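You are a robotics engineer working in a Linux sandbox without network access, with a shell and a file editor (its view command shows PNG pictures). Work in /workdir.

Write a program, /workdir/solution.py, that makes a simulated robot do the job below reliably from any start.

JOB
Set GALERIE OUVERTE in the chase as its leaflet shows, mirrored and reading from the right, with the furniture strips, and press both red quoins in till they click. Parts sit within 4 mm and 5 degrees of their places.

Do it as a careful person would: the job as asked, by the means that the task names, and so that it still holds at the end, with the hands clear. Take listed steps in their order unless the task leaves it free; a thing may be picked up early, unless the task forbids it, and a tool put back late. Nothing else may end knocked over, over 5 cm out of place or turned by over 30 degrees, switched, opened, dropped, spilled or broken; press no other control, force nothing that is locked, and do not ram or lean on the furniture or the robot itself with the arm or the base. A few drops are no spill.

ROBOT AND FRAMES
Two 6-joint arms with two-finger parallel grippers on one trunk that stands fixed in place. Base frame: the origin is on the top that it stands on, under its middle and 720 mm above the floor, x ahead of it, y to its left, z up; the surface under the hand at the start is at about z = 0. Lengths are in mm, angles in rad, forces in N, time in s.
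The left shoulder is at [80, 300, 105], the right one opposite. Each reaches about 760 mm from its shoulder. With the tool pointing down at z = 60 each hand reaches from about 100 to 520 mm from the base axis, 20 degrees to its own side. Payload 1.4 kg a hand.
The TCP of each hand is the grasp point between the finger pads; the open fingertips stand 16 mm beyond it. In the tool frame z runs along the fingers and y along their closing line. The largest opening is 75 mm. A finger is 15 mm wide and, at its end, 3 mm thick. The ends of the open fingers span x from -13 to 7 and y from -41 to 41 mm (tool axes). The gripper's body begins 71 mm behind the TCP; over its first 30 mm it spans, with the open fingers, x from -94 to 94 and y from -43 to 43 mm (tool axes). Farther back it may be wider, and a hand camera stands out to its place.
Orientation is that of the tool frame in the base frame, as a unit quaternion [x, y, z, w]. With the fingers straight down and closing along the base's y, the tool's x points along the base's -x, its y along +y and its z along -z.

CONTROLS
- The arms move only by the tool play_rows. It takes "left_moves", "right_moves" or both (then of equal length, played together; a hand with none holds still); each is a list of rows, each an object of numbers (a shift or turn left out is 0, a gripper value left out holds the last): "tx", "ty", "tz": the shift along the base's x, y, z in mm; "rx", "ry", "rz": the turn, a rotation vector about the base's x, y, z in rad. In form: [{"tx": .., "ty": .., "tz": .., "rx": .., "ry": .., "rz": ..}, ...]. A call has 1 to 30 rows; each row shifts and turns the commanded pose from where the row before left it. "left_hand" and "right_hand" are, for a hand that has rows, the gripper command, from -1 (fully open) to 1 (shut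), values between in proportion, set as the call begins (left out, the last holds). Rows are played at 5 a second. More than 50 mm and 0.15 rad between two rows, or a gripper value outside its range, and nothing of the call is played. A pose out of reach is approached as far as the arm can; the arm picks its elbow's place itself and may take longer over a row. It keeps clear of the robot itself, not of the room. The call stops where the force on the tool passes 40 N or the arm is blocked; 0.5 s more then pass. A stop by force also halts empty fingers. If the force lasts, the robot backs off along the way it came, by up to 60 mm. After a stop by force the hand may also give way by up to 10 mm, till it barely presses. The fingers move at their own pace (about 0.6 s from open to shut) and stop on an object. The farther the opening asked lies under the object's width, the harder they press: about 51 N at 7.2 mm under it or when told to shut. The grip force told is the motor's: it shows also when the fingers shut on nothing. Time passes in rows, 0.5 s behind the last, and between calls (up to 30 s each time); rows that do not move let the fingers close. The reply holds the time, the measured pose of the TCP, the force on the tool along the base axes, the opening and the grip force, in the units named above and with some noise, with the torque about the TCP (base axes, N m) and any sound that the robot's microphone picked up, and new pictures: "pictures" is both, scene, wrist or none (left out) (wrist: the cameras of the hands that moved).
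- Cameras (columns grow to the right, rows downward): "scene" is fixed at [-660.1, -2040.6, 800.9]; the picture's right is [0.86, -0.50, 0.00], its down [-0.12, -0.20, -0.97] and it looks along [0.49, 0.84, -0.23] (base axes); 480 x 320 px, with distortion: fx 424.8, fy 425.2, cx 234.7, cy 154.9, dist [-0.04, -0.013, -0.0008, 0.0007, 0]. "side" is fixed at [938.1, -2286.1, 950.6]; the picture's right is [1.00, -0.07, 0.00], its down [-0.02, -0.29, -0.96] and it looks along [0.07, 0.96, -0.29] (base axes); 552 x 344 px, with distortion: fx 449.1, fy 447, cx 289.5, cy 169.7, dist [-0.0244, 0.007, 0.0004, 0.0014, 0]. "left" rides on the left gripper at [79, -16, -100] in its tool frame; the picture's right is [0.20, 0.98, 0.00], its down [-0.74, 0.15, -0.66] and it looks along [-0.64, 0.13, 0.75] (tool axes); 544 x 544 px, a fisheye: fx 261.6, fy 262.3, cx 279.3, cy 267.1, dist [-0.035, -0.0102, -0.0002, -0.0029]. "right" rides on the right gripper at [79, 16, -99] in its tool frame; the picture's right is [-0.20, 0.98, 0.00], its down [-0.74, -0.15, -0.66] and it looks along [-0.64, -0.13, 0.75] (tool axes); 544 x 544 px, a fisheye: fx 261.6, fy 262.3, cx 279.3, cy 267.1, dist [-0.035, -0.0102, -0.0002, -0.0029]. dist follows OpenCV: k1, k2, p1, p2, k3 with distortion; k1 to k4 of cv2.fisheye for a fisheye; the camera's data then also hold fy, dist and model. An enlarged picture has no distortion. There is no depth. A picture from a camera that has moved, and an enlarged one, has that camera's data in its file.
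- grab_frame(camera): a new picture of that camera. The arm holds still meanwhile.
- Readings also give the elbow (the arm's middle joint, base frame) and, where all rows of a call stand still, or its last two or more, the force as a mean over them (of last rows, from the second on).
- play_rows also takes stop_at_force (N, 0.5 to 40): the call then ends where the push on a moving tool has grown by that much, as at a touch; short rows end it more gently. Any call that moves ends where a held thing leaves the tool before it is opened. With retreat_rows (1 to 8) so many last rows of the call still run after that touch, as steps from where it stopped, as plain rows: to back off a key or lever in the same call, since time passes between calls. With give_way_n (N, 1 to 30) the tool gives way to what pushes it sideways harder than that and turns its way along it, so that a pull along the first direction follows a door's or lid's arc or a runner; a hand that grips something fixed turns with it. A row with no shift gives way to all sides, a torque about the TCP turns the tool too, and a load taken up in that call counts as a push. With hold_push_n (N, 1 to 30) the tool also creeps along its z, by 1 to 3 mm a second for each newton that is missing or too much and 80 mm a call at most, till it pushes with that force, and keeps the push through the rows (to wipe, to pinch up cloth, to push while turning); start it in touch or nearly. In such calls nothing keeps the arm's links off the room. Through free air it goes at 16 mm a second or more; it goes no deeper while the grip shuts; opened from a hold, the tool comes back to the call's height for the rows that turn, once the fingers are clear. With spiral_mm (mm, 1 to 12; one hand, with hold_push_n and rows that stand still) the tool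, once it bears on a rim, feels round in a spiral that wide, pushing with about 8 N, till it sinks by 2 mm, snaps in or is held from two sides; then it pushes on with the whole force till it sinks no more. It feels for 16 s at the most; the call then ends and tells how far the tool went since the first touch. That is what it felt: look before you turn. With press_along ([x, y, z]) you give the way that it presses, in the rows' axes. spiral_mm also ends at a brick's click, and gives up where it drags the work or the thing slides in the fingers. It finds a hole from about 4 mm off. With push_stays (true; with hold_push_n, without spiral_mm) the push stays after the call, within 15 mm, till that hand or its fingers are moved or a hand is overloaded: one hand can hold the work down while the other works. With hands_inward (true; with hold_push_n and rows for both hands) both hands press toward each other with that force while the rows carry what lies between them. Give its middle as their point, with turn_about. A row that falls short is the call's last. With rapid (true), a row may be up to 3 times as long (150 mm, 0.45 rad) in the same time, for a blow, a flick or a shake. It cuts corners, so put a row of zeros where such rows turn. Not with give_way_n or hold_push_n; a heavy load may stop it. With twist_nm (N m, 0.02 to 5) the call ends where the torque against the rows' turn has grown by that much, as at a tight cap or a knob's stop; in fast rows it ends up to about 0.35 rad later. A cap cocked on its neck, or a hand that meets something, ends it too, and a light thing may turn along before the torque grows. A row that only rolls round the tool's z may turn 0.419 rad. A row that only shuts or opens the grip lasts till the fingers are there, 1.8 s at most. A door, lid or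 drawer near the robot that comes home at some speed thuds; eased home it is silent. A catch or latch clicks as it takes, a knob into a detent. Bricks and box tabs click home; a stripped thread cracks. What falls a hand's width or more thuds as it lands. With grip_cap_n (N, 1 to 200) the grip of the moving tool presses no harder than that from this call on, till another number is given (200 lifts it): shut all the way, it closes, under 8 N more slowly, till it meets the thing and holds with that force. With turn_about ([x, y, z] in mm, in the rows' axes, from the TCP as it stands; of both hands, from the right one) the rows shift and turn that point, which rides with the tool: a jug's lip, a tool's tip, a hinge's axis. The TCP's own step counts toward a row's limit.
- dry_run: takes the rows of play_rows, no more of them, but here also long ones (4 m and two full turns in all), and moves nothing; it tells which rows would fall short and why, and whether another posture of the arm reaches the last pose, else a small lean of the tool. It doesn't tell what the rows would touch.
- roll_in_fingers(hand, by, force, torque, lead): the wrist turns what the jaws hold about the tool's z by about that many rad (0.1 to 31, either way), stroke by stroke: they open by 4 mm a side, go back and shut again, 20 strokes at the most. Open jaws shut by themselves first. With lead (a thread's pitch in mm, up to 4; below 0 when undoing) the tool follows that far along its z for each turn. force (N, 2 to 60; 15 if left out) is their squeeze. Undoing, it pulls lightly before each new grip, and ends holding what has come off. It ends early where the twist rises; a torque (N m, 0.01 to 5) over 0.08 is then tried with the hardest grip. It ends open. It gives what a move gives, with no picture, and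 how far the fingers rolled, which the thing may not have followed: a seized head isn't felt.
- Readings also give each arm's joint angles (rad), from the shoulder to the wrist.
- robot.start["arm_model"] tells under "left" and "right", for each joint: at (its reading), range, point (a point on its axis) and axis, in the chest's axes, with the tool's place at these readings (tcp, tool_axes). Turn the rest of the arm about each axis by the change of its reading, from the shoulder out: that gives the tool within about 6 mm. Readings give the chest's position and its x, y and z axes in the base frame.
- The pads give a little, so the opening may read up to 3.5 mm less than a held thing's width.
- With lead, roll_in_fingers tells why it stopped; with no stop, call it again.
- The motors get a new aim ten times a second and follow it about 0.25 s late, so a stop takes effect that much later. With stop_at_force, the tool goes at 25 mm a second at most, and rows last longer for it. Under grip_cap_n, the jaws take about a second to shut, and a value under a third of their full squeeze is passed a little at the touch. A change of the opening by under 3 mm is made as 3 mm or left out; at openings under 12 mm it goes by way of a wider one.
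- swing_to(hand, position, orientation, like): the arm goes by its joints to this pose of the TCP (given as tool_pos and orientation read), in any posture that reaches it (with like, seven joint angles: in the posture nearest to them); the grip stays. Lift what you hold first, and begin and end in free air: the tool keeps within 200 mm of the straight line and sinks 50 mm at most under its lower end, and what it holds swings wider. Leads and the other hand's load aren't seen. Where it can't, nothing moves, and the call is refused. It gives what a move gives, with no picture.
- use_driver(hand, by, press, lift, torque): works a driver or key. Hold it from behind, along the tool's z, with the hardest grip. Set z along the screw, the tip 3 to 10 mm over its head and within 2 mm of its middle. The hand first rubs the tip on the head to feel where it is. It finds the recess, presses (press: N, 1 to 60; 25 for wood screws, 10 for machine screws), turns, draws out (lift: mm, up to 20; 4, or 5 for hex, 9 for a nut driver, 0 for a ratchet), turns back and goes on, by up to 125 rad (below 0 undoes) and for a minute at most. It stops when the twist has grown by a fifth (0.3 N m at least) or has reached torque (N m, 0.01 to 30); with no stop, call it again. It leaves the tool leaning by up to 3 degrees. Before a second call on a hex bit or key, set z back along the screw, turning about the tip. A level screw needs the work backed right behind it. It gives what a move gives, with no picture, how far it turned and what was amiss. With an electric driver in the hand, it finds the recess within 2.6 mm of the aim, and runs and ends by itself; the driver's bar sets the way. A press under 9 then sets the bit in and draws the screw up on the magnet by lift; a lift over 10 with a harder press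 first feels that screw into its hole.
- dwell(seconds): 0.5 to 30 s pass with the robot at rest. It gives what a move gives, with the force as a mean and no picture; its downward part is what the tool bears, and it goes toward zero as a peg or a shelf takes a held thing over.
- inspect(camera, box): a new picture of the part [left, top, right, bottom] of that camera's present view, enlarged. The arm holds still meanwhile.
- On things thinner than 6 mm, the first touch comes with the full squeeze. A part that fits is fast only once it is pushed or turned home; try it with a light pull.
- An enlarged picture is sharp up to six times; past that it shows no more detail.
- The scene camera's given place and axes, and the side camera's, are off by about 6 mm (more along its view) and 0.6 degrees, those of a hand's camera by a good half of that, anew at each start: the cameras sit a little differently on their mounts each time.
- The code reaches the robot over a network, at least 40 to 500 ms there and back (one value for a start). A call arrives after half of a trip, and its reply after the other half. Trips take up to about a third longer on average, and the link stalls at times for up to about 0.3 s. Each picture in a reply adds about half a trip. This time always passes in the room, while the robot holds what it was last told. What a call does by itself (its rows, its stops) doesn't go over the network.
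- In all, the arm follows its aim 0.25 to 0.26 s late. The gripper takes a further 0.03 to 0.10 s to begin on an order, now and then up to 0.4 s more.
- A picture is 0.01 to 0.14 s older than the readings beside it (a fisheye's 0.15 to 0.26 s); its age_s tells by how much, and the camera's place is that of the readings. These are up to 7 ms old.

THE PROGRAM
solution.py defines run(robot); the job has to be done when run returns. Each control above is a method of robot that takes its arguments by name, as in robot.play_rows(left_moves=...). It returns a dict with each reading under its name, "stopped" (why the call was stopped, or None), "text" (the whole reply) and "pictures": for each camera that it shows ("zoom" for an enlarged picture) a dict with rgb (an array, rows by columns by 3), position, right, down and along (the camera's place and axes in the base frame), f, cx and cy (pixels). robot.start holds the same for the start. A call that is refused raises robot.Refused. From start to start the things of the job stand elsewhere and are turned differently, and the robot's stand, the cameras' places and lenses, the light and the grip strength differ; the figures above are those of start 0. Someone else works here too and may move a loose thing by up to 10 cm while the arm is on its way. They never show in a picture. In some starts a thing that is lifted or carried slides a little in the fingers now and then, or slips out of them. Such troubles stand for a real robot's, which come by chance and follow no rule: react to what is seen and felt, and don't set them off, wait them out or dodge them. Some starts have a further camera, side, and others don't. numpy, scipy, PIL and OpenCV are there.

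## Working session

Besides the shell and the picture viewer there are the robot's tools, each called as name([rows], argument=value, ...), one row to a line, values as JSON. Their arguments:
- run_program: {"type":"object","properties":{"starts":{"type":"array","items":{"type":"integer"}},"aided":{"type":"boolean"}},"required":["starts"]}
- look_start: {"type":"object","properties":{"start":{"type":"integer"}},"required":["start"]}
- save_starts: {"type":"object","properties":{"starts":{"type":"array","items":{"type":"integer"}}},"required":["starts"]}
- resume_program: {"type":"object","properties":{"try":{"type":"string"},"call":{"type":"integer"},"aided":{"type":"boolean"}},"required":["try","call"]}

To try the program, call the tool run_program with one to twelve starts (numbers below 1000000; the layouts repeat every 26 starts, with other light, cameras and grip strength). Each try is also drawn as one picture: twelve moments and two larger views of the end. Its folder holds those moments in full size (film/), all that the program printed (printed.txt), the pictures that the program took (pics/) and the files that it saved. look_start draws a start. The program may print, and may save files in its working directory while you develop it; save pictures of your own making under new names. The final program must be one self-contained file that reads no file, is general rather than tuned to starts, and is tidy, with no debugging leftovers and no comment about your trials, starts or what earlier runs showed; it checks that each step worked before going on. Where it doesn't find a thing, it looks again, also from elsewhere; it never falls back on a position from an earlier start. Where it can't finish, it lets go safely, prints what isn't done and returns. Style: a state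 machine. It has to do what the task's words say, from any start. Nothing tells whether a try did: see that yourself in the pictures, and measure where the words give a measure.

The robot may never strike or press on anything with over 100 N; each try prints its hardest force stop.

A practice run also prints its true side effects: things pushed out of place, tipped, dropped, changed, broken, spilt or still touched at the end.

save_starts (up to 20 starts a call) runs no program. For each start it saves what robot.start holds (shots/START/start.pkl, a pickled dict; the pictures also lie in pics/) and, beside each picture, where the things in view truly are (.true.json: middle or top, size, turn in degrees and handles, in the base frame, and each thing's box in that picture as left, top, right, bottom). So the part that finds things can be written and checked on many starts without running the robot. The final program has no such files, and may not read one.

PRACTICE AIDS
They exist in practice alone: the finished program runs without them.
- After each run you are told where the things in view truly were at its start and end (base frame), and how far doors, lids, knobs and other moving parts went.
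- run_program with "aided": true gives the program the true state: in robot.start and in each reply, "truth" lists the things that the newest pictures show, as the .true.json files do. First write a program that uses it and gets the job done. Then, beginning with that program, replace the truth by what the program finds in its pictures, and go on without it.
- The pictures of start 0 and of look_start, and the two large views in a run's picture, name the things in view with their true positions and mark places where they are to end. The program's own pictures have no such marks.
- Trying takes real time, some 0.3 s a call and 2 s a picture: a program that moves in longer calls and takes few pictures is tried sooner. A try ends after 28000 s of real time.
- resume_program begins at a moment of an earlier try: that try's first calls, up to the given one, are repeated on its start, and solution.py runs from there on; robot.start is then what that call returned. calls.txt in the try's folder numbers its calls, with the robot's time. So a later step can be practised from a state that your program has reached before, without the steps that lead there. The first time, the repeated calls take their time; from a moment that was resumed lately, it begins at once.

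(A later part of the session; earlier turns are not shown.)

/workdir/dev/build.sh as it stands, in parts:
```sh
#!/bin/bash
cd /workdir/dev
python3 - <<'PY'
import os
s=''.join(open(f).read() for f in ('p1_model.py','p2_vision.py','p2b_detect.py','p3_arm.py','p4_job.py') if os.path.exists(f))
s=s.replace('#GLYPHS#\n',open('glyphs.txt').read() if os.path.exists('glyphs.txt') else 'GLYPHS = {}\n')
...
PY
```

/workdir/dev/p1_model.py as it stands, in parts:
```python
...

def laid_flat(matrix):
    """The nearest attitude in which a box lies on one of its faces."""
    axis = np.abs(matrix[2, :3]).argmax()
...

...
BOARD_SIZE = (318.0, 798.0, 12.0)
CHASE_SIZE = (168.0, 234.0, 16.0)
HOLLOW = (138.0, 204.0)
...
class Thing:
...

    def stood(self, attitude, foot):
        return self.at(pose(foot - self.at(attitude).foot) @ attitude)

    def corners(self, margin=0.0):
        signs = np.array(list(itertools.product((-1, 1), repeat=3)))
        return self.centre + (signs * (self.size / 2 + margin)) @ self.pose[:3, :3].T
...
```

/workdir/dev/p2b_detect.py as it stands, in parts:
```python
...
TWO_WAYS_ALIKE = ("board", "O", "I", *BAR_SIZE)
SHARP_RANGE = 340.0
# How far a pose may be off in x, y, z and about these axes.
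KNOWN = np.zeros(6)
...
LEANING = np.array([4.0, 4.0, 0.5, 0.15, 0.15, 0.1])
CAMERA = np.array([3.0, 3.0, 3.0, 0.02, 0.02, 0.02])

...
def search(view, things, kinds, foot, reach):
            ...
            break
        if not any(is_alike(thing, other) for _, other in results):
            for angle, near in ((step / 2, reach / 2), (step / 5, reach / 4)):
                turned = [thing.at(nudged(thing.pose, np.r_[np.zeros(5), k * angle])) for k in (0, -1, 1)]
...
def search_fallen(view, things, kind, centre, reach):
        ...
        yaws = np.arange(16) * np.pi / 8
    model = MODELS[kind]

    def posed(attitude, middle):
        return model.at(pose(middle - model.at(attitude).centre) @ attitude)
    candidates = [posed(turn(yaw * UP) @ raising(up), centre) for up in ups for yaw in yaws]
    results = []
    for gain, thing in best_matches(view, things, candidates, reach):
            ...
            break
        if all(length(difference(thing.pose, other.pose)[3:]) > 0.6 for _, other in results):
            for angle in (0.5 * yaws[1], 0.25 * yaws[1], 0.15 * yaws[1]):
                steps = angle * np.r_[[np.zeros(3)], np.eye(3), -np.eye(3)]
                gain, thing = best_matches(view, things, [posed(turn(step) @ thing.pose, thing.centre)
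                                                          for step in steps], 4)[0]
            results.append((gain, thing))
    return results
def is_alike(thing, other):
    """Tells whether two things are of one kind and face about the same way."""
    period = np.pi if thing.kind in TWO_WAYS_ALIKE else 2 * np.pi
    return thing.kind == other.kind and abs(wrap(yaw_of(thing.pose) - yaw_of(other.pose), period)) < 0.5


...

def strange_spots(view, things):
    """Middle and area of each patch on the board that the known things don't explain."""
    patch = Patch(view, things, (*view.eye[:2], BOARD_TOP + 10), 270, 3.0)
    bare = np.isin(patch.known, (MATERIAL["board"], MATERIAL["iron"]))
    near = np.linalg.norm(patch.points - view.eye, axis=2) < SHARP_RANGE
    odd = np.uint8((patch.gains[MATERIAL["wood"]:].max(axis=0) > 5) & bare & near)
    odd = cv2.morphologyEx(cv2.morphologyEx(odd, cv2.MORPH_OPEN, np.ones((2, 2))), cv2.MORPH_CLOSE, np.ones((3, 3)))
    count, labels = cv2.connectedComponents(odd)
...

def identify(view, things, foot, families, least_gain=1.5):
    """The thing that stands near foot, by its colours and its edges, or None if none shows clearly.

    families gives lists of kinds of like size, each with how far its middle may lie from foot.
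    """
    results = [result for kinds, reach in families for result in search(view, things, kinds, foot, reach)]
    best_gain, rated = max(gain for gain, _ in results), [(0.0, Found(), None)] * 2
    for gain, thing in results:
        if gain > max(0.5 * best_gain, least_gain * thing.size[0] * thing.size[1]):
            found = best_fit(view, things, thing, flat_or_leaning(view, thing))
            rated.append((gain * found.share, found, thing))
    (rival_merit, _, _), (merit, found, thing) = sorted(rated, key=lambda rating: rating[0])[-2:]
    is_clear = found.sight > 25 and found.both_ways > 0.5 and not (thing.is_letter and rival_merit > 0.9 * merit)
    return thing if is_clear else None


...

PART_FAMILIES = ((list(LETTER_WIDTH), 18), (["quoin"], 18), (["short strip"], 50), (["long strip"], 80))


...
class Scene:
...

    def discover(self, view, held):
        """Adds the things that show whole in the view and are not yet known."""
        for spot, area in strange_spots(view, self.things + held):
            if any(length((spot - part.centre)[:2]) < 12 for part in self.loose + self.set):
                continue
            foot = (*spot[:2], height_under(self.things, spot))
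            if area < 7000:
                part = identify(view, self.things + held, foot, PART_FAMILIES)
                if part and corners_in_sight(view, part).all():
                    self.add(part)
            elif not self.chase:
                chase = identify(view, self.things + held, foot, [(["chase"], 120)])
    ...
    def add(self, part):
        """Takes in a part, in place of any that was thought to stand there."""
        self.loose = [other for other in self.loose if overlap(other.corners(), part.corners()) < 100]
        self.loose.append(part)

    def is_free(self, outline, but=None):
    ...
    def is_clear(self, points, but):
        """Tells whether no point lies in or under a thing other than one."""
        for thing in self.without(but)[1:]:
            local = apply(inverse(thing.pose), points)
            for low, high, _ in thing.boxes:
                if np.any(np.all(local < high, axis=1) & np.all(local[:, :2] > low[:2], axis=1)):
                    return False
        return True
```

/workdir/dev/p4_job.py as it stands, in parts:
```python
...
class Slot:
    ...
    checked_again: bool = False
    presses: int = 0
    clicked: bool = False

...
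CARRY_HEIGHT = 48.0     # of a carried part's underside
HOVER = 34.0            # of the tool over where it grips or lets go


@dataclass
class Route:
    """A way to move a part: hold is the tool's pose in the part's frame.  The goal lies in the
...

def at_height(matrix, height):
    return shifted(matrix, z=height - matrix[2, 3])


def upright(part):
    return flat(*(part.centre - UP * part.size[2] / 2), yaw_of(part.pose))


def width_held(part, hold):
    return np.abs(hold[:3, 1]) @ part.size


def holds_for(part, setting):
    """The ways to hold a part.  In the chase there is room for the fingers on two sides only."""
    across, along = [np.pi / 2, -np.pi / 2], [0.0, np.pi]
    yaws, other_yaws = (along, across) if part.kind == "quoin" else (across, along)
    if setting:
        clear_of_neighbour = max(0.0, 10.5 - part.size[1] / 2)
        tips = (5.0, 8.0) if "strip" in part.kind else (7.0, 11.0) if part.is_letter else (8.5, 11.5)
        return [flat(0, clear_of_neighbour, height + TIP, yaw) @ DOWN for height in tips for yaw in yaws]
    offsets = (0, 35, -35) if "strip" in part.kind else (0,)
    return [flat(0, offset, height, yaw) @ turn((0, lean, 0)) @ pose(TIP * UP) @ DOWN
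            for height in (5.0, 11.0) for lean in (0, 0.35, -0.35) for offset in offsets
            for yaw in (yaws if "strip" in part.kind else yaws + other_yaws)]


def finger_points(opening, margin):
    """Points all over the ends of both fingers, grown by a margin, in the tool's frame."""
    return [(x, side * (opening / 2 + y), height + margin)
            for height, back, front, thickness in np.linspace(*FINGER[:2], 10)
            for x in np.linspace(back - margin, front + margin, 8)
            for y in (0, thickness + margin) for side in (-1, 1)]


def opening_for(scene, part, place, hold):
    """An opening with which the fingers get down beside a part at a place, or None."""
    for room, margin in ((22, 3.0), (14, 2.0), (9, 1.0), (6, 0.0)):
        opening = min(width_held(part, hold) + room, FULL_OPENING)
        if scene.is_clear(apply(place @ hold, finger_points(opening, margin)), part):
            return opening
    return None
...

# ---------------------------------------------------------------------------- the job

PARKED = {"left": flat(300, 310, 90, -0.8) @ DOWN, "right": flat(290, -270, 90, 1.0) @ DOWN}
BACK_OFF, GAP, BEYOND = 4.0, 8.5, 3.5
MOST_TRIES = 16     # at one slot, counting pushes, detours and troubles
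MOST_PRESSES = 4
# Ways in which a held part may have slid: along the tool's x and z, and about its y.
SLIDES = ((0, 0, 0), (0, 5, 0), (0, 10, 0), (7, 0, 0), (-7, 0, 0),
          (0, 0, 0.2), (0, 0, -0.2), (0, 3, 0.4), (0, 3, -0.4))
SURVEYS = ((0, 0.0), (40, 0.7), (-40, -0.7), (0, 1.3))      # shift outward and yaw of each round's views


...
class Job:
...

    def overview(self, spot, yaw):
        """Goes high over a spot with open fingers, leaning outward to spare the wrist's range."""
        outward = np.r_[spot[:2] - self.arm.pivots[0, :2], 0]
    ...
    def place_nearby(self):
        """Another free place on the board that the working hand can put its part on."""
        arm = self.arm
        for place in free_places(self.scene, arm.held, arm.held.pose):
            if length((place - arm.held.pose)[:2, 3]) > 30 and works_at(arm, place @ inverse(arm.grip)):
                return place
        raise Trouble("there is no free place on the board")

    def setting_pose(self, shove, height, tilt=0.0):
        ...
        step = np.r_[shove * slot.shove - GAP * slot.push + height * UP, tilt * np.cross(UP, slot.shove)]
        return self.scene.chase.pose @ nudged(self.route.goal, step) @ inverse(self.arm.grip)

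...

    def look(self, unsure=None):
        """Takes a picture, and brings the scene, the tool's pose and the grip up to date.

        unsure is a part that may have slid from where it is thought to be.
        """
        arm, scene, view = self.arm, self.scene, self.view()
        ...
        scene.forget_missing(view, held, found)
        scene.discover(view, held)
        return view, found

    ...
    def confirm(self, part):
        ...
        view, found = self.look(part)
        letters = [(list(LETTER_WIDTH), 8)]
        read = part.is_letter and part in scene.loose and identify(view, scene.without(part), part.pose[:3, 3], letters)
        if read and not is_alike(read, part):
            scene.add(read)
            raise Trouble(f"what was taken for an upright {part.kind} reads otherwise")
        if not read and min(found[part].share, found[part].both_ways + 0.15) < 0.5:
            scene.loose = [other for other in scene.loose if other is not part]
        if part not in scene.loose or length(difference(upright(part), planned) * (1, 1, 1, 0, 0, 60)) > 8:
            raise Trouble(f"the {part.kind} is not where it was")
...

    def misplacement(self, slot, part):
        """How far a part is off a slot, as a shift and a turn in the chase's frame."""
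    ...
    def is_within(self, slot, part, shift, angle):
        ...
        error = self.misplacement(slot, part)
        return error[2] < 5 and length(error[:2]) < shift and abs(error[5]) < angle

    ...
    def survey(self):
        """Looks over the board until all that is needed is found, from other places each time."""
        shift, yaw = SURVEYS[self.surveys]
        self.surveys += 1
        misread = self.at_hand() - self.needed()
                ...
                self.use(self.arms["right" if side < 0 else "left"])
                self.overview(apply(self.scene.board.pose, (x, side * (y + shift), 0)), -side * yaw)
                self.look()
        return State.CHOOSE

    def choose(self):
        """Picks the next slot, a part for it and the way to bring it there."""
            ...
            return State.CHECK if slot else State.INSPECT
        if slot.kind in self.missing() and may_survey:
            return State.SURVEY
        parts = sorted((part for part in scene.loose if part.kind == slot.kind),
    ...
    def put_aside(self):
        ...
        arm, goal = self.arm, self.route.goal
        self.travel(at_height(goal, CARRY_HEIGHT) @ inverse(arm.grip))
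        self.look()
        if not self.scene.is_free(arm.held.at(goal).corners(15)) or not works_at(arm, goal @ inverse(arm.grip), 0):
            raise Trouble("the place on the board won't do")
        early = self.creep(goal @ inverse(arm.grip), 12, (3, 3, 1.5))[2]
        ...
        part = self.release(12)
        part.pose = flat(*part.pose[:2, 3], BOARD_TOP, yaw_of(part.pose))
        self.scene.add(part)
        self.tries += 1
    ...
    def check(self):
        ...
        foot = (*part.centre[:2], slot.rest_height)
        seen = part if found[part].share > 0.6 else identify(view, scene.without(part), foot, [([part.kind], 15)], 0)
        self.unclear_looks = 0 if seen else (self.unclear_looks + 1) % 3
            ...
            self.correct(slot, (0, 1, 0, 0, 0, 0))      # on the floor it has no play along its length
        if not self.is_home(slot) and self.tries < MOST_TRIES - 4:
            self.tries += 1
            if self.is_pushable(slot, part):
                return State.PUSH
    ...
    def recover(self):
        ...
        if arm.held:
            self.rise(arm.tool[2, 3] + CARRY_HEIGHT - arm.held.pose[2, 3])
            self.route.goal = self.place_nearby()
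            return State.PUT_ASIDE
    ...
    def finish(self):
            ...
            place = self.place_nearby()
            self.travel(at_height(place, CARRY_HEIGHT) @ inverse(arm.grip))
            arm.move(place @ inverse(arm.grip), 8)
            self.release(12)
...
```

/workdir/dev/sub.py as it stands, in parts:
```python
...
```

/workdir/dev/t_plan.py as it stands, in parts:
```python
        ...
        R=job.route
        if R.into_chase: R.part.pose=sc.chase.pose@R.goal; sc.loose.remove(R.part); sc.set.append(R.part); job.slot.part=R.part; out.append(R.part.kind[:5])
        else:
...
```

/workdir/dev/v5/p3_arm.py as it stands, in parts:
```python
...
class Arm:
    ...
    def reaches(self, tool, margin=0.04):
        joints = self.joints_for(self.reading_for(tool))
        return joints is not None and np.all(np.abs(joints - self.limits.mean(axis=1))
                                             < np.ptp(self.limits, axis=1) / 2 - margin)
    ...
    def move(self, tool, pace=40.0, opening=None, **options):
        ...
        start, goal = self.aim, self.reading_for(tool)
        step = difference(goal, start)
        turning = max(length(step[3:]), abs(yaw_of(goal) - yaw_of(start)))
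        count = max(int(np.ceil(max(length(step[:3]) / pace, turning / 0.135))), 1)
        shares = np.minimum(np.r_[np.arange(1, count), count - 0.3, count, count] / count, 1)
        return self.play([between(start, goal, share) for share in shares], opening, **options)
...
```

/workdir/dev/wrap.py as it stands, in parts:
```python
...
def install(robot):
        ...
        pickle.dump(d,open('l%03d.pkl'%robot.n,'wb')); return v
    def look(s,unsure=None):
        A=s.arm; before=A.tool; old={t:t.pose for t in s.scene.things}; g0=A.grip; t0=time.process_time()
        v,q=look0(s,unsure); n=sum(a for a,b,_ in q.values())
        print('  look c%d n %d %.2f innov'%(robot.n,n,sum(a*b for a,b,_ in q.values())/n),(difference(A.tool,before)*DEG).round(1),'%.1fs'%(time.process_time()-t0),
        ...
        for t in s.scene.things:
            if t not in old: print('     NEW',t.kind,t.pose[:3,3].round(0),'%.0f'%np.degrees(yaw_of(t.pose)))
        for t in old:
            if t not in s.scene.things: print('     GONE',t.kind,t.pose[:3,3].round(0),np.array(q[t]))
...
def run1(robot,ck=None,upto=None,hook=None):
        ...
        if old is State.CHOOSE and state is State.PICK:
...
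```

```bash
cd /workdir/dev && cat > /tmp/e1.py <<'EOF'
from sub import sub
sub('p1_model.py',
('''    def stood(self, attitude, foot):
''','''    def centred(self, attitude, centre):
        return self.at(pose(centre - self.at(attitude).centre) @ attitude)

    def stood(self, attitude, foot):
'''),
('''def laid_flat(matrix):
''','''def quarters_of(matrix):
    """By how many quarter turns a thing has fallen over."""
    return round(tilt_of(matrix) / (np.pi / 2))


def laid_flat(matrix):
'''))
sub('p2b_detect.py',
('''CAMERA = np''','''TUMBLED = np.array([5.0, 5.0, 5.0, 0.15, 0.15, 0.15])
CAMERA = np'''),
('''    model = MODELS[kind]

    def posed(attitude, middle):
        return model.at(pose(middle - model.at(attitude).centre) @ attitude)
    candidates = [posed(turn(yaw * UP) @ raising(up), centre) for up in ups for yaw in yaws]
''','''    candidates = [MODELS[kind].centred(turn(yaw * UP) @ raising(up), centre) for up in ups for yaw in yaws]
'''),
('''        if all(length(difference(thing.pose, other.pose)[3:]) > 0.6 for _, other in results):
''','''        if not any(is_alike(thing, other) for _, other in results):
'''),
('''                gain, thing = best_matches(view, things, [posed(turn(step) @ thing.pose, thing.centre)
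                                                          for step in steps], 4)[0]
''','''                turned = [thing.centred(turn(step) @ thing.pose, thing.centre) for step in steps]
                gain, thing = best_matches(view, things, turned, 4)[0]
'''),
('''    period = np.pi if thing.kind in TWO_WAYS_ALIKE else 2 * np.pi
    return thing.kind == other.kind and abs(wrap(yaw_of(thing.pose) - yaw_of(other.pose), period)) < 0.5
''','''    ways = (thing.pose, thing.pose @ HALF_TURN) if thing.kind in TWO_WAYS_ALIKE else (thing.pose,)
    return thing.kind == other.kind and any(length(difference(way, other.pose)[3:]) < 0.5 for way in ways)
'''),
('''SHARP_RANGE = 340.0
''','''HALF_TURN = turn(np.pi * UP)
SHARP_RANGE = 340.0
'''),
('''def strange_spots(view, things):
    """Middle and area of each patch on the board that the known things don't explain."""
''','''def strange_spots(view, things, anywhere):
    """Middle and area of each patch that the known things don't explain, on the bare board and
    the chase or anywhere."""
'''),
('''    odd = np.uint8((patch.gains[MATERIAL["wood"]:].max(axis=0) > 5) & bare & near)
''','''    least = np.where(patch.known == MATERIAL["table"], 3.5, 5)
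    odd = np.uint8((patch.gains[MATERIAL["wood"]:].max(axis=0) > least) & (bare | anywhere) & near)
'''),
('''def identify(view, things, foot, families, least_gain=1.5):
    """The thing that stands near foot, by its colours and its edges, or None if none shows clearly.

    families gives lists of kinds of like size, each with how far its middle may lie from foot.
    """
    results = [result for kinds, reach in families for result in search(view, things, kinds, foot, reach)]
    best_gain, rated = max(gain for gain, _ in results), [(0.0, Found(), None)] * 2
    for gain, thing in results:
        if gain > max(0.5 * best_gain, least_gain * thing.size[0] * thing.size[1]):
            found = best_fit(view, things, thing, flat_or_leaning(view, thing))
            rated.append((gain * found.share, found, thing))
    (rival_merit, _, _), (merit, found, thing) = sorted(rated, key=lambda rating: rating[0])[-2:]
    is_clear = found.sight > 25 and found.both_ways > 0.5 and not (thing.is_letter and rival_merit > 0.9 * merit)
    return thing if is_clear else None
''','''def lying_or_tumbled(view, things, thing):
    """Guesses for a fallen thing: on a face on what is under it, or just as it looks."""
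    to_eye = (view.eye - thing.centre) / (view.eye - thing.centre)[2]
    level = thing.centred(laid_flat(thing.pose), thing.centre)
    lift = height_under(things, thing.centre) - level.foot[2]
    return [(pose(lift * to_eye) @ level.pose, SLID, 0.1), (thing.pose, TUMBLED, 0.15)]


def identify(view, things, foot, families, fallen=(), least_gain=1.5):
    """The thing that stands near foot, by its colours and its edges, or None if none shows clearly.

    families gives lists of kinds of like size, each with how far its middle may lie from foot.
    fallen gives further candidates, as search_fallen does.
    """
    results = [(gain, thing, flat_or_leaning(view, thing))
               for kinds, reach in families for gain, thing in search(view, things, kinds, foot, reach)]
    results += [(gain, thing, lying_or_tumbled(view, things, thing)) for gain, thing in fallen]
    best_gain, rated = max(gain for gain, _, _ in results), []
    for gain, thing, guesses in results:
        if gain > max(0.5 * best_gain, least_gain * thing.size[0] * thing.size[1]):
            found = best_fit(view, things, thing, guesses)
            rated.append((gain * found.share, found, thing))
    merit, found, thing = max(rated, key=lambda rating: rating[0], default=(0.0, Found(), None))
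    if found.sight < 25 or found.both_ways < 0.5:
        return None
    has_rival = any(rating > 0.9 * merit and not is_alike(thing, other) for rating, _, other in rated)
    return None if has_rival and thing.is_letter and not quarters_of(thing.pose) else thing
'''),
('''PART_FAMILIES = ((list(LETTER_WIDTH), 18), (["quoin"], 18), (["short strip"], 50), (["long strip"], 80))
''','''# Kinds of like size, and how far their middle may lie from that of the patch that shows of them.
PART_FAMILIES = ((list(LETTER_WIDTH), 18), (["quoin"], 18), (["short strip"], 50), (["long strip"], 80))
'''),
('''    def discover(self, view, held):
        """Adds the things that show whole in the view and are not yet known."""
        for spot, area in strange_spots(view, self.things + held):
            if any(length((spot - part.centre)[:2]) < 12 for part in self.loose + self.set):
                continue
            foot = (*spot[:2], height_under(self.things, spot))
            if area < 7000:
                part = identify(view, self.things + held, foot, PART_FAMILIES)
                if part and corners_in_sight(view, part).all():
                    self.add(part)
''','''    def fallen_at(self, view, spot, kind):
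        """How a part that has fallen on the known things may lie, if it is what shows at a spot."""
        ray = (spot - view.eye) / length(spot - view.eye)
        centre = view.eye + ray * (cast(self.things, view.eye, ray[None])[0][0] + 14 / ray[2])
        reach = next(reach for kinds, reach in PART_FAMILIES if kind in kinds)
        return search_fallen(view, self.things, kind, centre, reach)

    def discover(self, view, held, lost=None):
        """Adds the things that show whole in the view and are not yet known.

        lost is a kind of part that is also sought off the board, on other things and fallen over.
        """
        for spot, area in strange_spots(view, self.things + held, bool(lost)):
            is_known = any(length((spot - part.centre)[:2]) < 12 for part in self.loose + self.set)
            if (is_known and not lost) or apply(inverse(self.board.pose), spot)[0] > BOARD_SIZE[0] / 2:
                continue
            foot = (*spot[:2], height_under(self.things, spot))
            if area < 7000:
                fallen = self.fallen_at(view, spot, lost) if lost else []
                part = identify(view, self.things + held, foot, PART_FAMILIES, fallen)
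                if part and corners_in_sight(view, part).all() and not any(map(part.fills, self.set)):
                    self.add(part)
                    lost = None if part.kind == lost else lost
'''),
('''        self.loose = [other for other in self.loose if overlap(other.corners(), part.corners()) < 100]
        self.loose.append(part)
''','''        self.loose = [other for other in self.loose if not part.fills(other)] + [part]
'''),
('''        """Tells whether no point lies in or under a thing other than one."""
        for thing in self.without(but)[1:]:
            local = apply(inverse(thing.pose), points)
            for low, high, _ in thing.boxes:
                if np.any(np.all(local < high, axis=1) & np.all(local[:, :2] > low[:2], axis=1)):
                    return False
        return True
''','''        """Tells whether points keep off the table, the leaflets behind the board and all things but one."""
        x, _, z = apply(inverse(self.board.pose), points).T
        if np.any((z < 0) | (x > LEAFLET_FOOT + LEAFLET_SLOPE * z)):
            return False
        return not any(thing.holds(points).any() for thing in self.without(but))
'''))
sub('p1_model.py',
('''    def corners(self, margin=0.0):
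''','''    def holds(self, points):
        """Which of these points lie inside the thing."""
        local = apply(inverse(self.pose), points)
        return np.any([np.all((low < local) & (local < high), axis=1) for low, high, _ in self.boxes], axis=0)

    def fills(self, other):
        """Tells whether the thing takes up much of another's room."""
        inner = other.centre + (other.corners(-4) - other.centre) * np.linspace(0, 1, 6)[:, None, None]
        return self.holds(inner.reshape(-1, 3)).mean() > 0.2

    def corners(self, margin=0.0):
'''),
('''CHASE_SIZE =''','''LEAFLET_FOOT, LEAFLET_SLOPE = 168.0, 0.58      # they lean back from behind the board
CHASE_SIZE ='''))
sub('p3_arm.py',
('''        step = difference(goal, start)
        turning = max(length(step[3:]), abs(yaw_of(goal) - yaw_of(start)))
        count = max(int(np.ceil(max(length(step[:3]) / pace, turning / 0.135))), 1)
''','''        way = [between(start, goal, share) for share in np.linspace(0, 1, 9)]
        steps = np.array([difference(after, before) for before, after in zip(way, way[1:])])
        rows = np.maximum(np.linalg.norm(steps[:, :3], axis=1) / pace, np.linalg.norm(steps[:, 3:], axis=1) / 0.135)
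        count = max(int(np.ceil(rows.max() * len(steps))), 1)
'''))

s=open('p4_job.py').read()
a=s.index('def at_height(matrix, height):'); b=s.index('# ---------------------------------------------------------------------------- the job')
s=s[:a]+'''def at_height(matrix, height):
    return shifted(matrix, z=height - matrix[2, 3])


def over(tool, height=HOVER):
    """The tool drawn back upward in the plane of its fingers."""
    way = UP - tool[2, 1] * tool[:3, 1]
    return pose(height * way / length(way)) @ tool


def lie_of(part):
    """The pose that a part is taken to have: flat on one of its faces, unless it leans well off that."""
    level = laid_flat(part.pose)
    return part.pose if length(difference(level, part.pose)[3:]) > 0.3 else part.centred(level, part.centre).pose


def width_held(part, hold):
    return np.abs(hold[:3, 1]) @ part.size


def setting_holds(part):
    """The ways to hold a part for setting it.  In the chase there is room for the fingers on two sides only."""
    yaws = (0.0, np.pi) if part.kind == "quoin" else (np.pi / 2, -np.pi / 2)
    clear_of_neighbour = max(0.0, 10.5 - part.size[1] / 2)
    tips = (5.0, 8.0) if "strip" in part.kind else (7.0, 11.0) if part.is_letter else (8.5, 11.5)
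    return [flat(0, clear_of_neighbour, height + TIP, yaw) @ DOWN for height in tips for yaw in yaws]


def passing_holds(part, place):
    """The ways to hold a part that lies at a place in any attitude, the plainest first."""
    axes = (0,) if "strip" in part.kind else (1, 0, 2) if part.kind == "quoin" else (0, 1, 2)
    offsets = (0, 35, -35) if "strip" in part.kind else (0,)
    up = place[2, :3]
    for height, lean, offset, axis, sign in itertools.product((5, 11, 17), (0, 0.35, -0.35, MOST_LEAN[1]),
                                                              offsets, axes, (-1, 1)):
        closing = sign * np.eye(3)[axis]
        if abs(closing @ up) < 0.6:
            down = (closing @ up * closing - up) / length(np.cross(closing, up))
            depth = 0.5 / np.abs(down / part.size).max()
            tip = height + 9 * abs(lean)
            if tip < 2 * depth - 4:
                frame = pose((0, offset, part.size[2] / 2), np.c_[np.cross(closing, down), closing, down])
                yield frame @ pose((depth - tip) * UP) @ turn((0, lean, 0)) @ pose(-TIP * UP)


def ways_down(hold):
    """The attitudes in which a part that is held so can be let go, the most upright first.

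    Where the hand can't lean far enough to lay it flat, it is stood on an edge, from which it
    drops on to the face.
    """
    for up in (UP, AHEAD, -AHEAD, RIGHTWARD, -RIGHTWARD, -UP):
        lean = np.arctan2(up @ hold[:3, 0], -up @ hold[:3, 2])
        allowed = np.clip(lean, *MOST_LEAN)
        if abs(up @ hold[:3, 1]) < 0.5 and abs(lean - allowed) < 0.4:
            yield raising(hold[:3, :3] @ (np.sin(allowed), 0, -np.cos(allowed)))


def hand_points(opening, margin):
    """Points all over both fingers, grown by a margin, and on the hand's body, in the tool's frame."""
    sections = np.r_[np.linspace(*FINGER[:2], 10), np.linspace(FINGER[1], FINGER_ROOT, 8)]
    fingers = [(x, side * (opening / 2 + y), height + margin) for height, back, front, thickness in sections
               for x in np.linspace(back - margin, front + margin, 8)
               for y in (0, thickness + margin) for side in (-1, 1)]
    return np.r_[fingers, BODY]


def opening_for(scene, part, place, hold):
    """An opening with which the hand gets down to a part at a place, or None."""
    for room, margin in ((22, 3.0), (14, 2.0), (9, 1.0), (6, 0.0)):
        opening = min(width_held(part, hold) + room, FULL_OPENING)
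        if scene.is_clear(apply(place @ hold, hand_points(opening, margin)), part):
            return opening
    return None


def access(scene, arm, part, place, hold, margin=0.025):
    """As opening_for, if the arm also reaches the hold and the air above it, this far from its joints' limits."""
    tool = place @ hold
    is_reached = arm.reaches(tool, margin) and arm.reaches(over(tool, HOVER + 2), margin)
    return opening_for(scene, part, place, hold) if is_reached else None


def setting_route(scene, arm, part, place, slot, margin=0.025):
    """The route that takes a part from a place straight to its slot, or None."""
    goals = (slot.place, slot.place @ HALF_TURN) if "strip" in part.kind else (slot.place,)
    for hold, goal in itertools.product(setting_holds(part), goals if tilt_of(place) < 0.1 else ()):
        faces_well = abs(yaw_of(goal @ hold) - np.pi / 4) < 1
        opening = faces_well and access(scene, arm, part, place, hold, margin)
        if opening:
            return Route(arm, part, hold, opening, goal, True)
    return None


def moves_left(scene, arms, part, place, slot, margin):
    """How many moves over the board a part at a place needs at most before it can be set."""
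    quarters = quarters_of(place)
    if not quarters:
        return 0 if setting_route(scene, arms["right"], part, place, slot, margin) else 1
    righting = [hold for hold in passing_holds(part, place) if quarters_of(next(ways_down(hold), place)) < quarters]
    is_ready = any(access(scene, arm, part, place, hold, margin) for hold in righting for arm in arms.values())
    return 2 * quarters + (not is_ready)


def free_places(scene, part, attitude, toward):
    """Places on the board with room around a part in an attitude, those on its way to a pose first."""
    spots = apply(scene.board.pose, square_grid(BOARD_TOP * UP, 15, 25.0).reshape(-1, 3))
    yaws = np.arange(-4, 4) * np.pi / 4
    distances = np.linalg.norm(spots - part.centre, axis=1) + 1.3 * np.linalg.norm(spots - toward[:3, 3], axis=1)
    turning = np.abs(wrap(yaws - yaw_of(toward))) + 0.5 * np.abs(wrap(yaws - yaw_of(part.pose)))
    for index in np.argsort(distances[:, None] + 60 * turning, axis=None):
        stand_in = part.stood(turn(yaws[index % len(yaws)] * UP) @ attitude, spots[index // len(yaws)])
        on_board = apply(inverse(scene.board.pose), stand_in.corners(12))[:, :2]
        if np.all(np.abs(on_board) < scene.board.size[:2] / 2) and scene.is_free(stand_in.corners(22), part):
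            yield stand_in.pose


def come_to_rest(part):
    """The pose in which a part that is let go over the board ends."""
    return part.stood(laid_flat(part.pose), (*part.centre[:2], BOARD_TOP)).pose


def passing_route(scene, arms, part, slot):
    """A route to a free place from which a part is nearer to being set, or None."""
    now, toward = lie_of(part), scene.chase.pose @ slot.place
    left = moves_left(scene, arms, part, now, slot, 0.025)
    for hold, arm in itertools.product(passing_holds(part, now), arms.values()):
        attitude = next(ways_down(hold), None)
        is_useful = attitude is not None and 2 * quarters_of(attitude) <= left - 1 - (left % 2 == 0)
        opening = is_useful and access(scene, arm, part, now, hold)
        for place in free_places(scene, part, attitude, toward) if opening else []:
            if (access(scene, arm, part, place, hold, 0.075)
                    and moves_left(scene, arms, part, come_to_rest(part.at(place)), slot, 0.075) < left):
                return Route(arm, part, hold, opening, place, False)
    return None


def route_for(scene, arms, parts, slot):
    """The simplest route that brings one of these parts to its slot or nearer to it, or None."""
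    routes = itertools.chain((setting_route(scene, arms["right"], part, lie_of(part), slot) for part in parts),
                             (passing_route(scene, arms, part, slot) for part in parts))
    return next(filter(None, routes), None)


'''+s[b:]
s=s.replace('upright(','lie_of(').replace('an upright {','a {')
open('p4_job.py','w').write(s)
sub('p4_job.py',
('2 * quarters_of(attitude) <= left - 1 - (left % 2 == 0)','2 * quarters_of(attitude) < left'),
('''HOVER = 34.0            # of the tool over where it grips or lets go
''','''HOVER = 34.0            # of the tool over where it grips or lets go
MOST_LEAN = (-0.7, 0.55)    # of the hand about its closing line, with the camera down and up
FINGER_ROOT = (-58.0, -80.0, 9.0, 33.0)
BODY = np.array([(x, y, -68 if x < 30 else -85) for x in np.linspace(-94, 100, 12) for y in range(-60, 61, 15)])
'''),
('''MOST_TRIES = 16     # at one slot, counting pushes, detours and troubles
MOST_PRESSES = 4
''','''MOST_TRIES = 24     # at one slot, counting detours and troubles
MOST_FIXES = 10     # pushes and new settings of one part
MOST_PRESSES = 4
'''),
('''SURVEYS = ((0, 0.0), (40, 0.7), (-40, -0.7), (0, 1.3))      # shift outward and yaw of each round's views
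''','''# For each round of views over the board: their shift ahead and outward, and their yaw.
SURVEYS = ((0, 0, 0.0), (0, 40, 0.7), (0, -40, -0.7), (0, 0, 1.3), (-70, 70, -0.3), (-70, -40, 1.0))
'''),
('''    presses: int = 0
''','''    fixes: int = 0
    presses: int = 0
'''),
('''        """Another free place on the board that the working hand can put its part on."""
        arm = self.arm
        for place in free_places(self.scene, arm.held, arm.held.pose):
            if length((place - arm.held.pose)[:2, 3]) > 30 and works_at(arm, place @ inverse(arm.grip)):
                return place
''','''        """Another free place on the board that the working hand can put its part on."""
        arm, part, hold = self.arm, self.arm.held, inverse(self.arm.grip)
        for attitude in ways_down(hold):
            for place in free_places(self.scene, part, attitude, part.pose):
                if length((place - part.pose)[:2, 3]) > 30 and access(self.scene, arm, part, place, hold):
                    return place
'''),
('''    def look(self, unsure=None):
        """Takes a picture, and brings the scene, the tool's pose and the grip up to date.

        unsure is a part that may have slid from where it is thought to be.
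''','''    def look(self, unsure=None, lost=None):
        """Takes a picture, and brings the scene, the tool's pose and the grip up to date.

        unsure is a part that may have slid from where it is thought to be, and lost a kind of part
        that may lie anywhere and anyhow.
'''),
('''        scene.discover(view, held)
''','''        scene.discover(view, held, lost)
'''),
('''        letters = [(list(LETTER_WIDTH), 8)]
        read = part.is_letter and part in scene.loose and identify(view, scene.without(part), part.pose[:3, 3], letters)
        if read and not is_alike(read, part):
            scene.add(read)
            raise Trouble(f"what was taken for a {part.kind} reads otherwise")
''','''        others, read = scene.without(part), None
        has_fallen = tilt_of(planned) > 0.1
        if part in scene.loose and (part.is_letter or has_fallen):
            kinds = list(LETTER_WIDTH) if part.is_letter else [part.kind]
            fallen = search_fallen(view, others, part.kind, part.centre, 8) if has_fallen else []
            read = identify(view, others, part.foot, [(kinds, 8)], fallen)
        if read and not is_alike(read, part):
            scene.loose.remove(part)
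            scene.add(read)
            raise Trouble(f"the {part.kind} reads otherwise from close by")
        if read and has_fallen:
            part.pose = read.pose
'''),
('(1, 1, 1, 0, 0, 60)','(1, 1, 1, 25, 25, 60)'),
('''    def misplacement(self''','''    def lost(self):
        """The kind of part that the present slot needs, if none is known."""
        return self.slot.kind if self.slot and not self.slot.part and self.slot.kind in self.missing() else None

    def misplacement(self'''),
('length(error[:2]) < shift and abs(error[5]) < angle','length(error[:2]) < shift and length(error[3:]) < angle'),
('''        shift, yaw = SURVEYS[self.surveys]
''','''        ahead, outward, yaw = SURVEYS[self.surveys]
'''),
('''(x, side * (y + shift), 0)), -side * yaw)
                self.look()
''','''(x + ahead, side * (y + outward), 0)), -side * yaw)
                self.look(lost=self.lost() if self.tries or self.surveys > 1 else None)
'''),
('''        if slot.kind in self.missing() and may_survey:
''','''        if self.lost() and may_survey:
'''),
('self.travel(shifted(lie_of(part) @ route.hold, z=HOVER), route.opening)','self.travel(over(lie_of(part) @ route.hold), route.opening)'),
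('''        self.travel(at_height(goal, CARRY_HEIGHT) @ inverse(arm.grip))
        self.look()
        if not self.scene.is_free(arm.held.at(goal).corners(15)) or not works_at(arm, goal @ inverse(arm.grip), 0):
''','''        self.carry_to(goal)
        self.look()
        is_free = self.scene.is_free(arm.held.at(goal).corners(15))
        if not is_free or not access(self.scene, arm, arm.held, goal, inverse(arm.grip), 0):
'''),
('''        part.pose = flat(*part.pose[:2, 3], BOARD_TOP, yaw_of(part.pose))
''','''        part.pose = come_to_rest(part)
'''),
('''    def overview(self, spot, yaw):
''','''    def carry_to(self, place):
        """Brings the held part over a place on the board, and higher up if it is turned over on the way."""
        arm = self.arm
        height = CARRY_HEIGHT + 8 * abs(tilt_of(place) - tilt_of(arm.held.pose))
        self.rise(arm.tool[2, 3] + height - arm.held.foot[2])
        self.travel(shifted(place, z=height - BOARD_TOP) @ inverse(arm.grip))

    def overview(self, spot, yaw):
'''),
('''[([part.kind], 15)], 0)''','''[([part.kind], 15)], [], 0)'''),
('''        if not self.is_home(slot) and self.tries < MOST_TRIES - 4:
            self.tries += 1
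''','''        if not self.is_home(slot) and slot.fixes < MOST_FIXES:
            slot.fixes += 1
'''),
('''            self.rise(arm.tool[2, 3] + CARRY_HEIGHT - arm.held.pose[2, 3])
            self.route.goal''','''            self.route.goal'''),
('''        self.look()
        return State.CHOOSE

    def finish''','''        self.look(lost=self.lost())
        return State.CHOOSE

    def finish'''),
('''            self.travel(at_height(place, CARRY_HEIGHT) @ inverse(arm.grip))
''','''            self.carry_to(place)
'''))
sub('wrap.py',('def look(s,unsure=None):','def look(s,unsure=None,lost=None):'),('look0(s,unsure)','look0(s,unsure,lost)'),
("t.pose[:3,3].round(0),'%.0f'%np.degrees(yaw_of(t.pose)))\n        for t in old","t.centre.round(0),'%.0f'%np.degrees(yaw_of(t.pose)),'up',t.pose[2,:3].round(1))\n        for t in old"),
("'open',r.opening,","'open',round(r.opening),'lean %.2f'%np.arcsin((lie_of(r.part)@r.hold)[2,0]),'tilt %.1f>%.1f'%(tilt_of(r.part.pose),tilt_of(r.goal)),"))
sub('t_plan.py',('job.slot.part=R.part;','job.slot.part=R.part; job.slot.checked=True;'))
EOF
python3 /tmp/e1.py 2>&1 || PYTHONPATH=$PYTHONPATH:. python3 /tmp/e1.py; ./build.sh; python3 t_plan.py 0 1 2 3
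```

```text
Traceback (most recent call last):
  File "/tmp/e1.py", line 1, in <module>
    from sub import sub
ModuleNotFoundError: No module named 'sub'
0 [288.0, -114.0, 20.0] INSPECT 7.5s [l 322,56,-89] short G [l 247,81,-45] A L E R I E long  O [l 297,81,45] U [l 247,81,-45] V [l 247,81,-45] E [l 247,81,45] R T [l 297,81,45] E [l 322,56,-89] long  quoin quoin
1 [296.0, -156.0, 20.0] INSPECT 3.4s [l 327,15,89] short G [l 326,40,45] A L E R [r 259,-385,0] I E long  O [l 326,40,45] U [l 251,38,-45] V [l 301,39,45] E [l 251,38,45] R T [l 301,39,45] E [l 377,16,45] long  quoin quoin
2 [291.0, -131.0, 20.0] INSPECT 3.0s [l 316,41,89] short G [l 315,66,45] A L E R I E long  O [l 315,66,45] U [l 240,62,-45] V [l 290,64,45] E [l 240,62,45] R T [l 290,64,45] E [l 366,43,45] long  quoin quoin
3 [278.0, -143.0, 20.0] INSPECT 1.5s [l 312,27,89] short G [l 312,27,0] A L E R I E long  O [l 312,27,0] U [l 237,52,-45] V [l 287,27,0] E [l 262,27,0] R T [l 287,27,0] E [l 362,27,45] long  quoin quoin
```

```bash
cd /workdir/dev && python3 - <<'EOF'
from sub import sub
sub('p4_job.py',
('''        opening = faces_well and access(scene, arm, part, place, hold, margin)
        if opening:
''','''        opening = faces_well and access(scene, arm, part, place, hold, margin)
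        if opening and arm.reaches(over(scene.chase.pose @ goal @ hold), 0.025):
'''))
EOF
./build.sh; cat > t_plan2.py <<'EOF'
from dbg import *
import time
class Rb: pass
rng=np.random.default_rng(int(sys.argv[1]))
r=Rb(); r.start=pickle.load(open('/workdir/shots/0/start.pkl','rb'))
for trial in range(int(sys.argv[2])):
    job=Job(r); W=world0()
    sc=job.scene=Scene(W[-1]); sc.chase=[t for t in W if t.kind=='chase'][0]; sc.loose=[t for t in W[:-1] if t is not sc.chase]
    k=rng.choice([i for i,s in enumerate(job.slots) if 'strip' not in s.kind])
    for s in job.slots[:k]:
        p=next(p for p in sc.loose if p.kind==s.kind); p.pose=sc.chase.pose@s.place; job.fill(s,p); s.checked=True
    slot=job.slots[k]; p=next(p for p in sc.loose if p.kind==slot.kind); sc.loose=[q for q in sc.loose if q is p or q.kind!=p.kind]
    job.needed=lambda:Counter()
    up=[AHEAD,-AHEAD,RIGHTWARD,-RIGHTWARD,RIGHTWARD,-RIGHTWARD,-UP][rng.integers(7)]; lean=rng.random()<.25
    for _ in range(1000):
        xy=rng.uniform((220,-380),(440,300)); A=turn(rng.uniform(-3.2,3.2)*UP)@(turn(rng.normal(size=3)*.4) if lean else np.eye(4))@raising(up)
        q=p.stood(A,(*xy,height_under(sc.without(p),xy)+.01))
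        if not any(t.holds(q.centre+(q.corners(-.5)-q.centre)*f).any() for t in sc.without(p) for f in(1,.7,.4)): break
    p.pose=q.pose; out=['%s %s tilt %.1f:'%(p.kind,q.foot.round(),tilt_of(q.pose))]; t0=time.time()
    for _ in range(8):
        st=job.choose()
        if st is not State.PICK: out.append(st.name); break
        R=job.route
        if R.into_chase: out.append('set'); break
        T0=lie_of(p)@R.hold; T1=R.goal@R.hold
        out.append('[%s lean %.2f>%.2f yaw %d>%d %d,%d q%d]'%(R.arm.side[0],np.arcsin(T0[2,0]),np.arcsin(T1[2,0]),np.degrees(yaw_of(T0)),np.degrees(yaw_of(T1)),*R.goal[:2,3],quarters_of(R.goal))); p.pose=come_to_rest(p.at(R.goal))
    print(' '.join(out),'%.1fs'%(time.time()-t0),flush=True)
EOF
timeout 550 python3 t_plan2.py 0 20; python3 -c "
import pickle,numpy as np
s=pickle.load(open('/workdir/shots/0/start.pkl','rb')); print(s['arm_model']['right']['range'])"
```

```text
E [ 229. -369.   12.] tilt 1.6: [r lean 0.55>-0.70 yaw -155>90 297,-296 q0] set 0.1s
E [ 399. -378.   12.] tilt 3.1: [r lean 0.55>-0.70 yaw -138>90 322,-304 q1] [r lean 0.55>-0.70 yaw 90>90 322,-296 q0] set 0.1s
U [259. 207.  12.] tilt 1.6: [l lean 0.00>0.00 yaw 15>89 272,193 q1] [l lean 0.55>-0.70 yaw -90>-45 269,84 q0] [l lean 0.00>0.00 yaw 44>-45 272,81 q0] set 8.4s
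A [362.  38.  12.] tilt 1.6: [l lean 0.55>-0.70 yaw 47>45 344,79 q0] [l lean -0.00>-0.00 yaw 45>0 297,56 q0] set 1.0s
O [371.  62.  12.] tilt 3.1: [r lean 0.55>-0.70 yaw 159>90 372,45 q1] [l lean 0.55>-0.70 yaw 90>0 368,56 q0] [l lean 0.00>-0.00 yaw 0>0 297,56 q0] set 1.0s
R [ 416. -226.   28.] tilt 0.8: [r lean -0.32>0.41 yaw -25>-90 372,-268 q0] set 0.2s
I [ 233. -151.   15.] tilt 1.6: [l lean 0.55>0.55 yaw 51>90 272,168 q1] [l lean 0.55>-0.70 yaw -89>0 293,56 q0] set 4.9s
E [ 271. -345.   12.] tilt 1.6: [r lean 0.55>-0.70 yaw -125>-90 272,-314 q0] set 0.1s
quoin [ 348. -177.   38.] tilt 2.0: [l lean 0.32>-0.48 yaw 177>0 422,-84 q1] [r lean 0.55>-0.70 yaw -90>-45 445,-91 q0] [r lean 0.00>0.00 yaw 135>90 422,-93 q0] set 0.6s
E [424. -81.  28.] tilt 1.6: [r lean 0.00>-0.00 yaw -13>-90 472,-81 q1] [r lean 0.55>-0.70 yaw -90>90 472,-96 q0] [r lean 0.00>-0.00 yaw -89>-89 472,-193 q0] set 0.8s
E [356. 297.  12.] tilt 1.6: [l lean 0.55>-0.70 yaw 74>-45 344,84 q0] [r lean -0.00>-0.00 yaw -45>-45 297,81 q0] set 0.4s
G [311. 119.  12.] tilt 1.6: [r lean 0.00>0.00 yaw 167>135 289,89 q1] [r lean 0.55>-0.70 yaw -45>0 293,56 q0] [r lean 0.00>-0.00 yaw 0>-45 297,81 q0] set 0.7s
quoin [380. 251.  12.] tilt 2.5: [l lean 0.00>-0.70 yaw -15>0 288,56 q1] [r lean 0.00>-0.00 yaw 0>-45 290,88 q1] [r lean 0.55>-0.70 yaw -45>0 294,56 q0] set 0.5s
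E [434. 225.  12.] tilt 2.4: [l lean -0.29>0.55 yaw -59>45 330,64 q1] [l lean 0.00>0.00 yaw 45>89 297,193 q1] [l lean 0.55>-0.70 yaw -90>-45 294,84 q0] [l lean 0.00>0.00 yaw 44>-45 297,81 q0] set 12.6s
L [229. 118.  12.] tilt 3.1: [r lean 0.55>-0.70 yaw -48>135 255,73 q1] [r lean 0.00>0.00 yaw -44>135 239,89 q1] [r lean 0.55>-0.70 yaw -45>0 268,56 q0] set 1.0s
U [224. 135.  12.] tilt 1.6: [l lean 0.00>0.00 yaw 4>89 247,193 q1] [l lean 0.55>-0.70 yaw -90>-45 244,84 q0] [r lean 0.00>0.00 yaw 44>-45 247,81 q0] set 9.1s
quoin [ 405. -335.   12.] tilt 2.6: [r lean 0.00>-0.70 yaw 56>90 322,-301 q1] [r lean 0.55>-0.70 yaw 90>90 297,-296 q0] set 0.1s
T [ 415. -226.   28.] tilt 1.7: [r lean 0.00>0.00 yaw 29>90 372,-256 q1] [r lean 0.55>-0.70 yaw -89>0 368,-268 q0] set 0.3s
T [283. -99.  35.] tilt 1.6: [r lean 0.00>0.00 yaw 26>-45 264,89 q1] [r lean 0.55>-0.70 yaw -45>0 268,56 q0] set 0.6s
E [301.  -4.  28.] tilt 1.6: [r lean 0.00>0.00 yaw 124>180 258,56 q1] [r lean 0.55>-0.70 yaw 180>90 247,53 q0] set 0.6s
[[-2.58309, 3.01942], [-1.53589, 2.05949], [0.0, 0.0], [0.03491, 3.05433], [-1.53589, 1.53589], [0.03491, 3.10669], [-2.05949, 2.05949]]
```

```bash
cd /workdir/dev && python3 - <<'EOF'
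from sub import sub
sub('p3_arm.py',
('''        joints = self.joints_for(self.reading_for(tool))
        return joints''','''        joints = self.joints_for(self.reading_for(tool)) if abs(yaw_of(tool)) < 2.85 else None
        return joints'''))
sub('p4_job.py',
('''PARKED = {"left": flat(300, 310, 90, -0.8) @ DOWN, "right": flat(290, -270, 90, 1.0) @ DOWN}
''',''),
('''MOST_LEAN = (''','''PARKED = {"left": flat(300, 310, 90, -0.8) @ DOWN, "right": flat(290, -270, 90, 1.0) @ DOWN}
DOMAIN = {"left": (-40.0, np.inf), "right": (-np.inf, 110.0)}      # in y, clear of the other hand
MOST_LEAN = ('''),
('''    tool = place @ hold
    is_reached = arm.reaches(tool, margin) and arm.reaches(over(tool, HOVER + 2), margin)
''','''    tool, (low, high) = place @ hold, DOMAIN[arm.side]
    is_reached = low < tool[1, 3] < high and arm.reaches(tool, margin) and arm.reaches(over(tool, HOVER + 2), margin)
'''))
EOF
./build.sh; (timeout 550 python3 t_plan2.py 1 60 > /tmp/p2.txt &) ; cat > t_fall2.py <<'EOF'
from dbg import *
import re,time
TRUTH={10:('A',(314,-79,32)),11:('G',(288,-268,30)),12:('L',(294,-290,25)),13:('A',(313,-42,32))}
for s,(kind,c) in TRUTH.items():
    T=open('../runs/025_start%d/log.txt'%s).read(); T=T[T.rfind('INJECTED'):]; n=0
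    for call in list(map(int,re.findall(r'look c(\d+)',T)))[:12]:
        v,sc,held=loadscene('../runs/025_start%d/l%03d.pkl'%(s,call)); sc.loose=[p for p in sc.loose if p.kind!=kind]
        q=sc.locate(v,[]); old=list(sc.loose); t0=time.time(); sp=strange_spots(v,sc.things,True)
        sc.discover(v,[],kind)
        print(s,call,'d%.0f'%length(v.eye-c),int(v.is_clear(v.project(np.array([c])))[0]),len(sp),'%.0fs'%(time.time()-t0),[(p.kind,(p.centre-c).round().tolist(),p.pose[2,:3].round(1).tolist()) for p in sc.loose if p not in old],'gone',[p.kind for p in old if p not in sc.loose],flush=True)
EOF
timeout 560 python3 t_fall2.py; grep -vc " set " /tmp/p2.txt; wc -l /tmp/p2.txt; grep -v " set " /tmp/p2.txt; awk '{print $NF}' /tmp/p2.txt | sort -n | tail -4
```

```text
10 186 d227 1 1 5s [] gone []
10 188 d313 0 0 0s [] gone []
10 190 d304 0 3 0s [] gone []
10 192 d202 1 3 5s [] gone []
10 194 d205 1 1 5s [('A', [0.0, 1.0, -1.0], [-0.0, 1.0, -0.0])] gone []
10 197 d322 0 1 5s [] gone []
10 199 d307 0 2 0s [] gone []
10 201 d212 1 3 5s [] gone []
10 203 d204 1 2 6s [('A', [-0.0, 1.0, -1.0], [0.0, 1.0, -0.0])] gone []
10 206 d386 1 0 0s [] gone []
10 208 d384 0 1 0s [] gone []
10 210 d266 1 3 5s [('A', [0.0, 2.0, -1.0], [0.0, 1.0, -0.0])] gone []
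11 172 d175 1 1 5s [('G', [0.0, -0.0, -1.0], [-0.0, -0.6, 0.8])] gone []
11 174 d187 1 1 5s [('G', [0.0, 0.0, -0.0], [-0.0, -0.7, 0.8])] gone []
11 176 d179 0 2 0s [] gone []
11 178 d200 1 1 5s [('G', [-3.0, -0.0, -1.0], [-0.2, -0.5, 0.8])] gone []
11 180 d162 1 3 9s [] gone []
11 182 d198 1 3 6s [('G', [0.0, 2.0, -4.0], [-0.0, -0.6, 0.8])] gone []
11 184 d188 1 1 5s [('G', [0.0, -0.0, 0.0], [-0.0, -0.7, 0.8])] gone []
11 186 d181 0 1 0s [] gone []
11 188 d202 1 1 5s [('G', [-1.0, -1.0, -0.0], [-0.0, -0.6, 0.8])] gone []
11 190 d162 1 2 5s [] gone []
11 192 d200 1 1 5s [('G', [0.0, 0.0, -0.0], [-0.0, -0.6, 0.8])] gone []
11 194 d190 1 1 5s [('G', [0.0, -0.0, 0.0], [-0.0, -0.7, 0.8])] gone []
12 182 d203 1 1 4s [('L', [3.0, 4.0, -0.0], [-0.0, -1.0, 0.0])] gone []
12 184 d207 1 2 8s [('O', [0.0, -29.0, -2.0], [-0.0, 0.0, 1.0])] gone []
12 186 d186 1 1 4s [] gone []
12 188 d202 1 2 6s [('L', [3.0, 3.0, -0.0], [-0.0, -1.0, 0.0])] gone []
12 190 d239 1 2 6s [('L', [4.0, 3.0, -0.0], [0.0, -1.0, -0.0])] gone []
12 193 d513 0 0 0s [] gone []
12 195 d498 0 3 0s [] gone []
12 197 d381 0 3 4s [] gone []
12 199 d357 0 1 4s [] gone []
12 202 d244 0 1 5s [] gone []
12 204 d232 1 3 5s [('L', [4.0, 5.0, 6.0], [0.1, 0.9, 0.3])] gone []
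12 206 d180 1 1 4s [] gone []
13 172 d238 1 1 5s [] gone []
13 174 d323 0 1 4s [] gone []
13 176 d311 0 0 0s [] gone []
13 178 d211 1 2 9s [] gone []
13 180 d211 1 1 5s [('A', [1.0, -5.0, -1.0], [0.0, 1.0, -0.0])] gone []
13 183 d319 1 1 5s [] gone []
13 185 d299 0 2 0s [] gone []
13 187 d210 1 3 6s [('A', [0.0, -6.0, 2.0], [-0.0, 1.0, 0.1])] gone []
13 189 d215 1 3 7s [('A', [1.0, -6.0, -1.0], [0.0, 1.0, 0.0])] gone []
13 192 d402 1 1 4s [] gone []
13 194 d394 1 2 0s [] gone []
13 196 d277 1 4 5s [('A', [1.0, -6.0, -1.0], [0.0, 1.0, -0.0])] gone []
0
60 /tmp/p2.txt
4.7s
6.3s
8.4s
9.0s
```

```bash
cd /workdir/dev && cat > inj.py <<'EOF'
"""dev fault injection for the recovery code: opens the fingers during a chosen carry"""
import wrap
from dbg import *
def drop_during(job,share,lean=0,lift=0):
    """the next travel with a held part lets go after this share of the way"""
    orig=job.travel
    def travel(tool,op=None):
        A=job.arm
        if not A.held: return orig(tool,op)
        del job.travel
        job.rise(min(tool[2,3],TRAVEL_HEIGHT))
        at=between(A.tool,tool,share); alt=shifted(at,z=lift)@turn((0,lean,0))
        if A.reaches(alt): at=alt
        w=A.opening; A.move(at,30)
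        A.play([A.aim],w+10); print('   INJECTED drop of',A.held.kind,'at about',at[:3,3].round())
        A.play([A.aim],0); job.expect(True)
    job.travel=travel
def random_drops(p,seed=0,wild=0):
    import random
    def hook(job,state,robot):
        if not hasattr(hook,'r'): hook.r=random.Random(str(robot.start['left_tool_pos'])+str(seed))
        r=hook.r
        if state in(State.SET,State.PUT_ASIDE) and job.tries<2 and r.random()<p: drop_during(job,r.uniform(.05,1),wild*r.choice((-.7,.55,.55)),wild*20)
    return hook
EOF
cat > ../solution.py <<'EOF'
import sys
sys.path.insert(0,'/workdir/dev')
import wrap,inj
def run(robot): wrap.run(robot,upto=5,hook=inj.random_drops(0.7,1,1))
EOF
```

```text
(no output)
```

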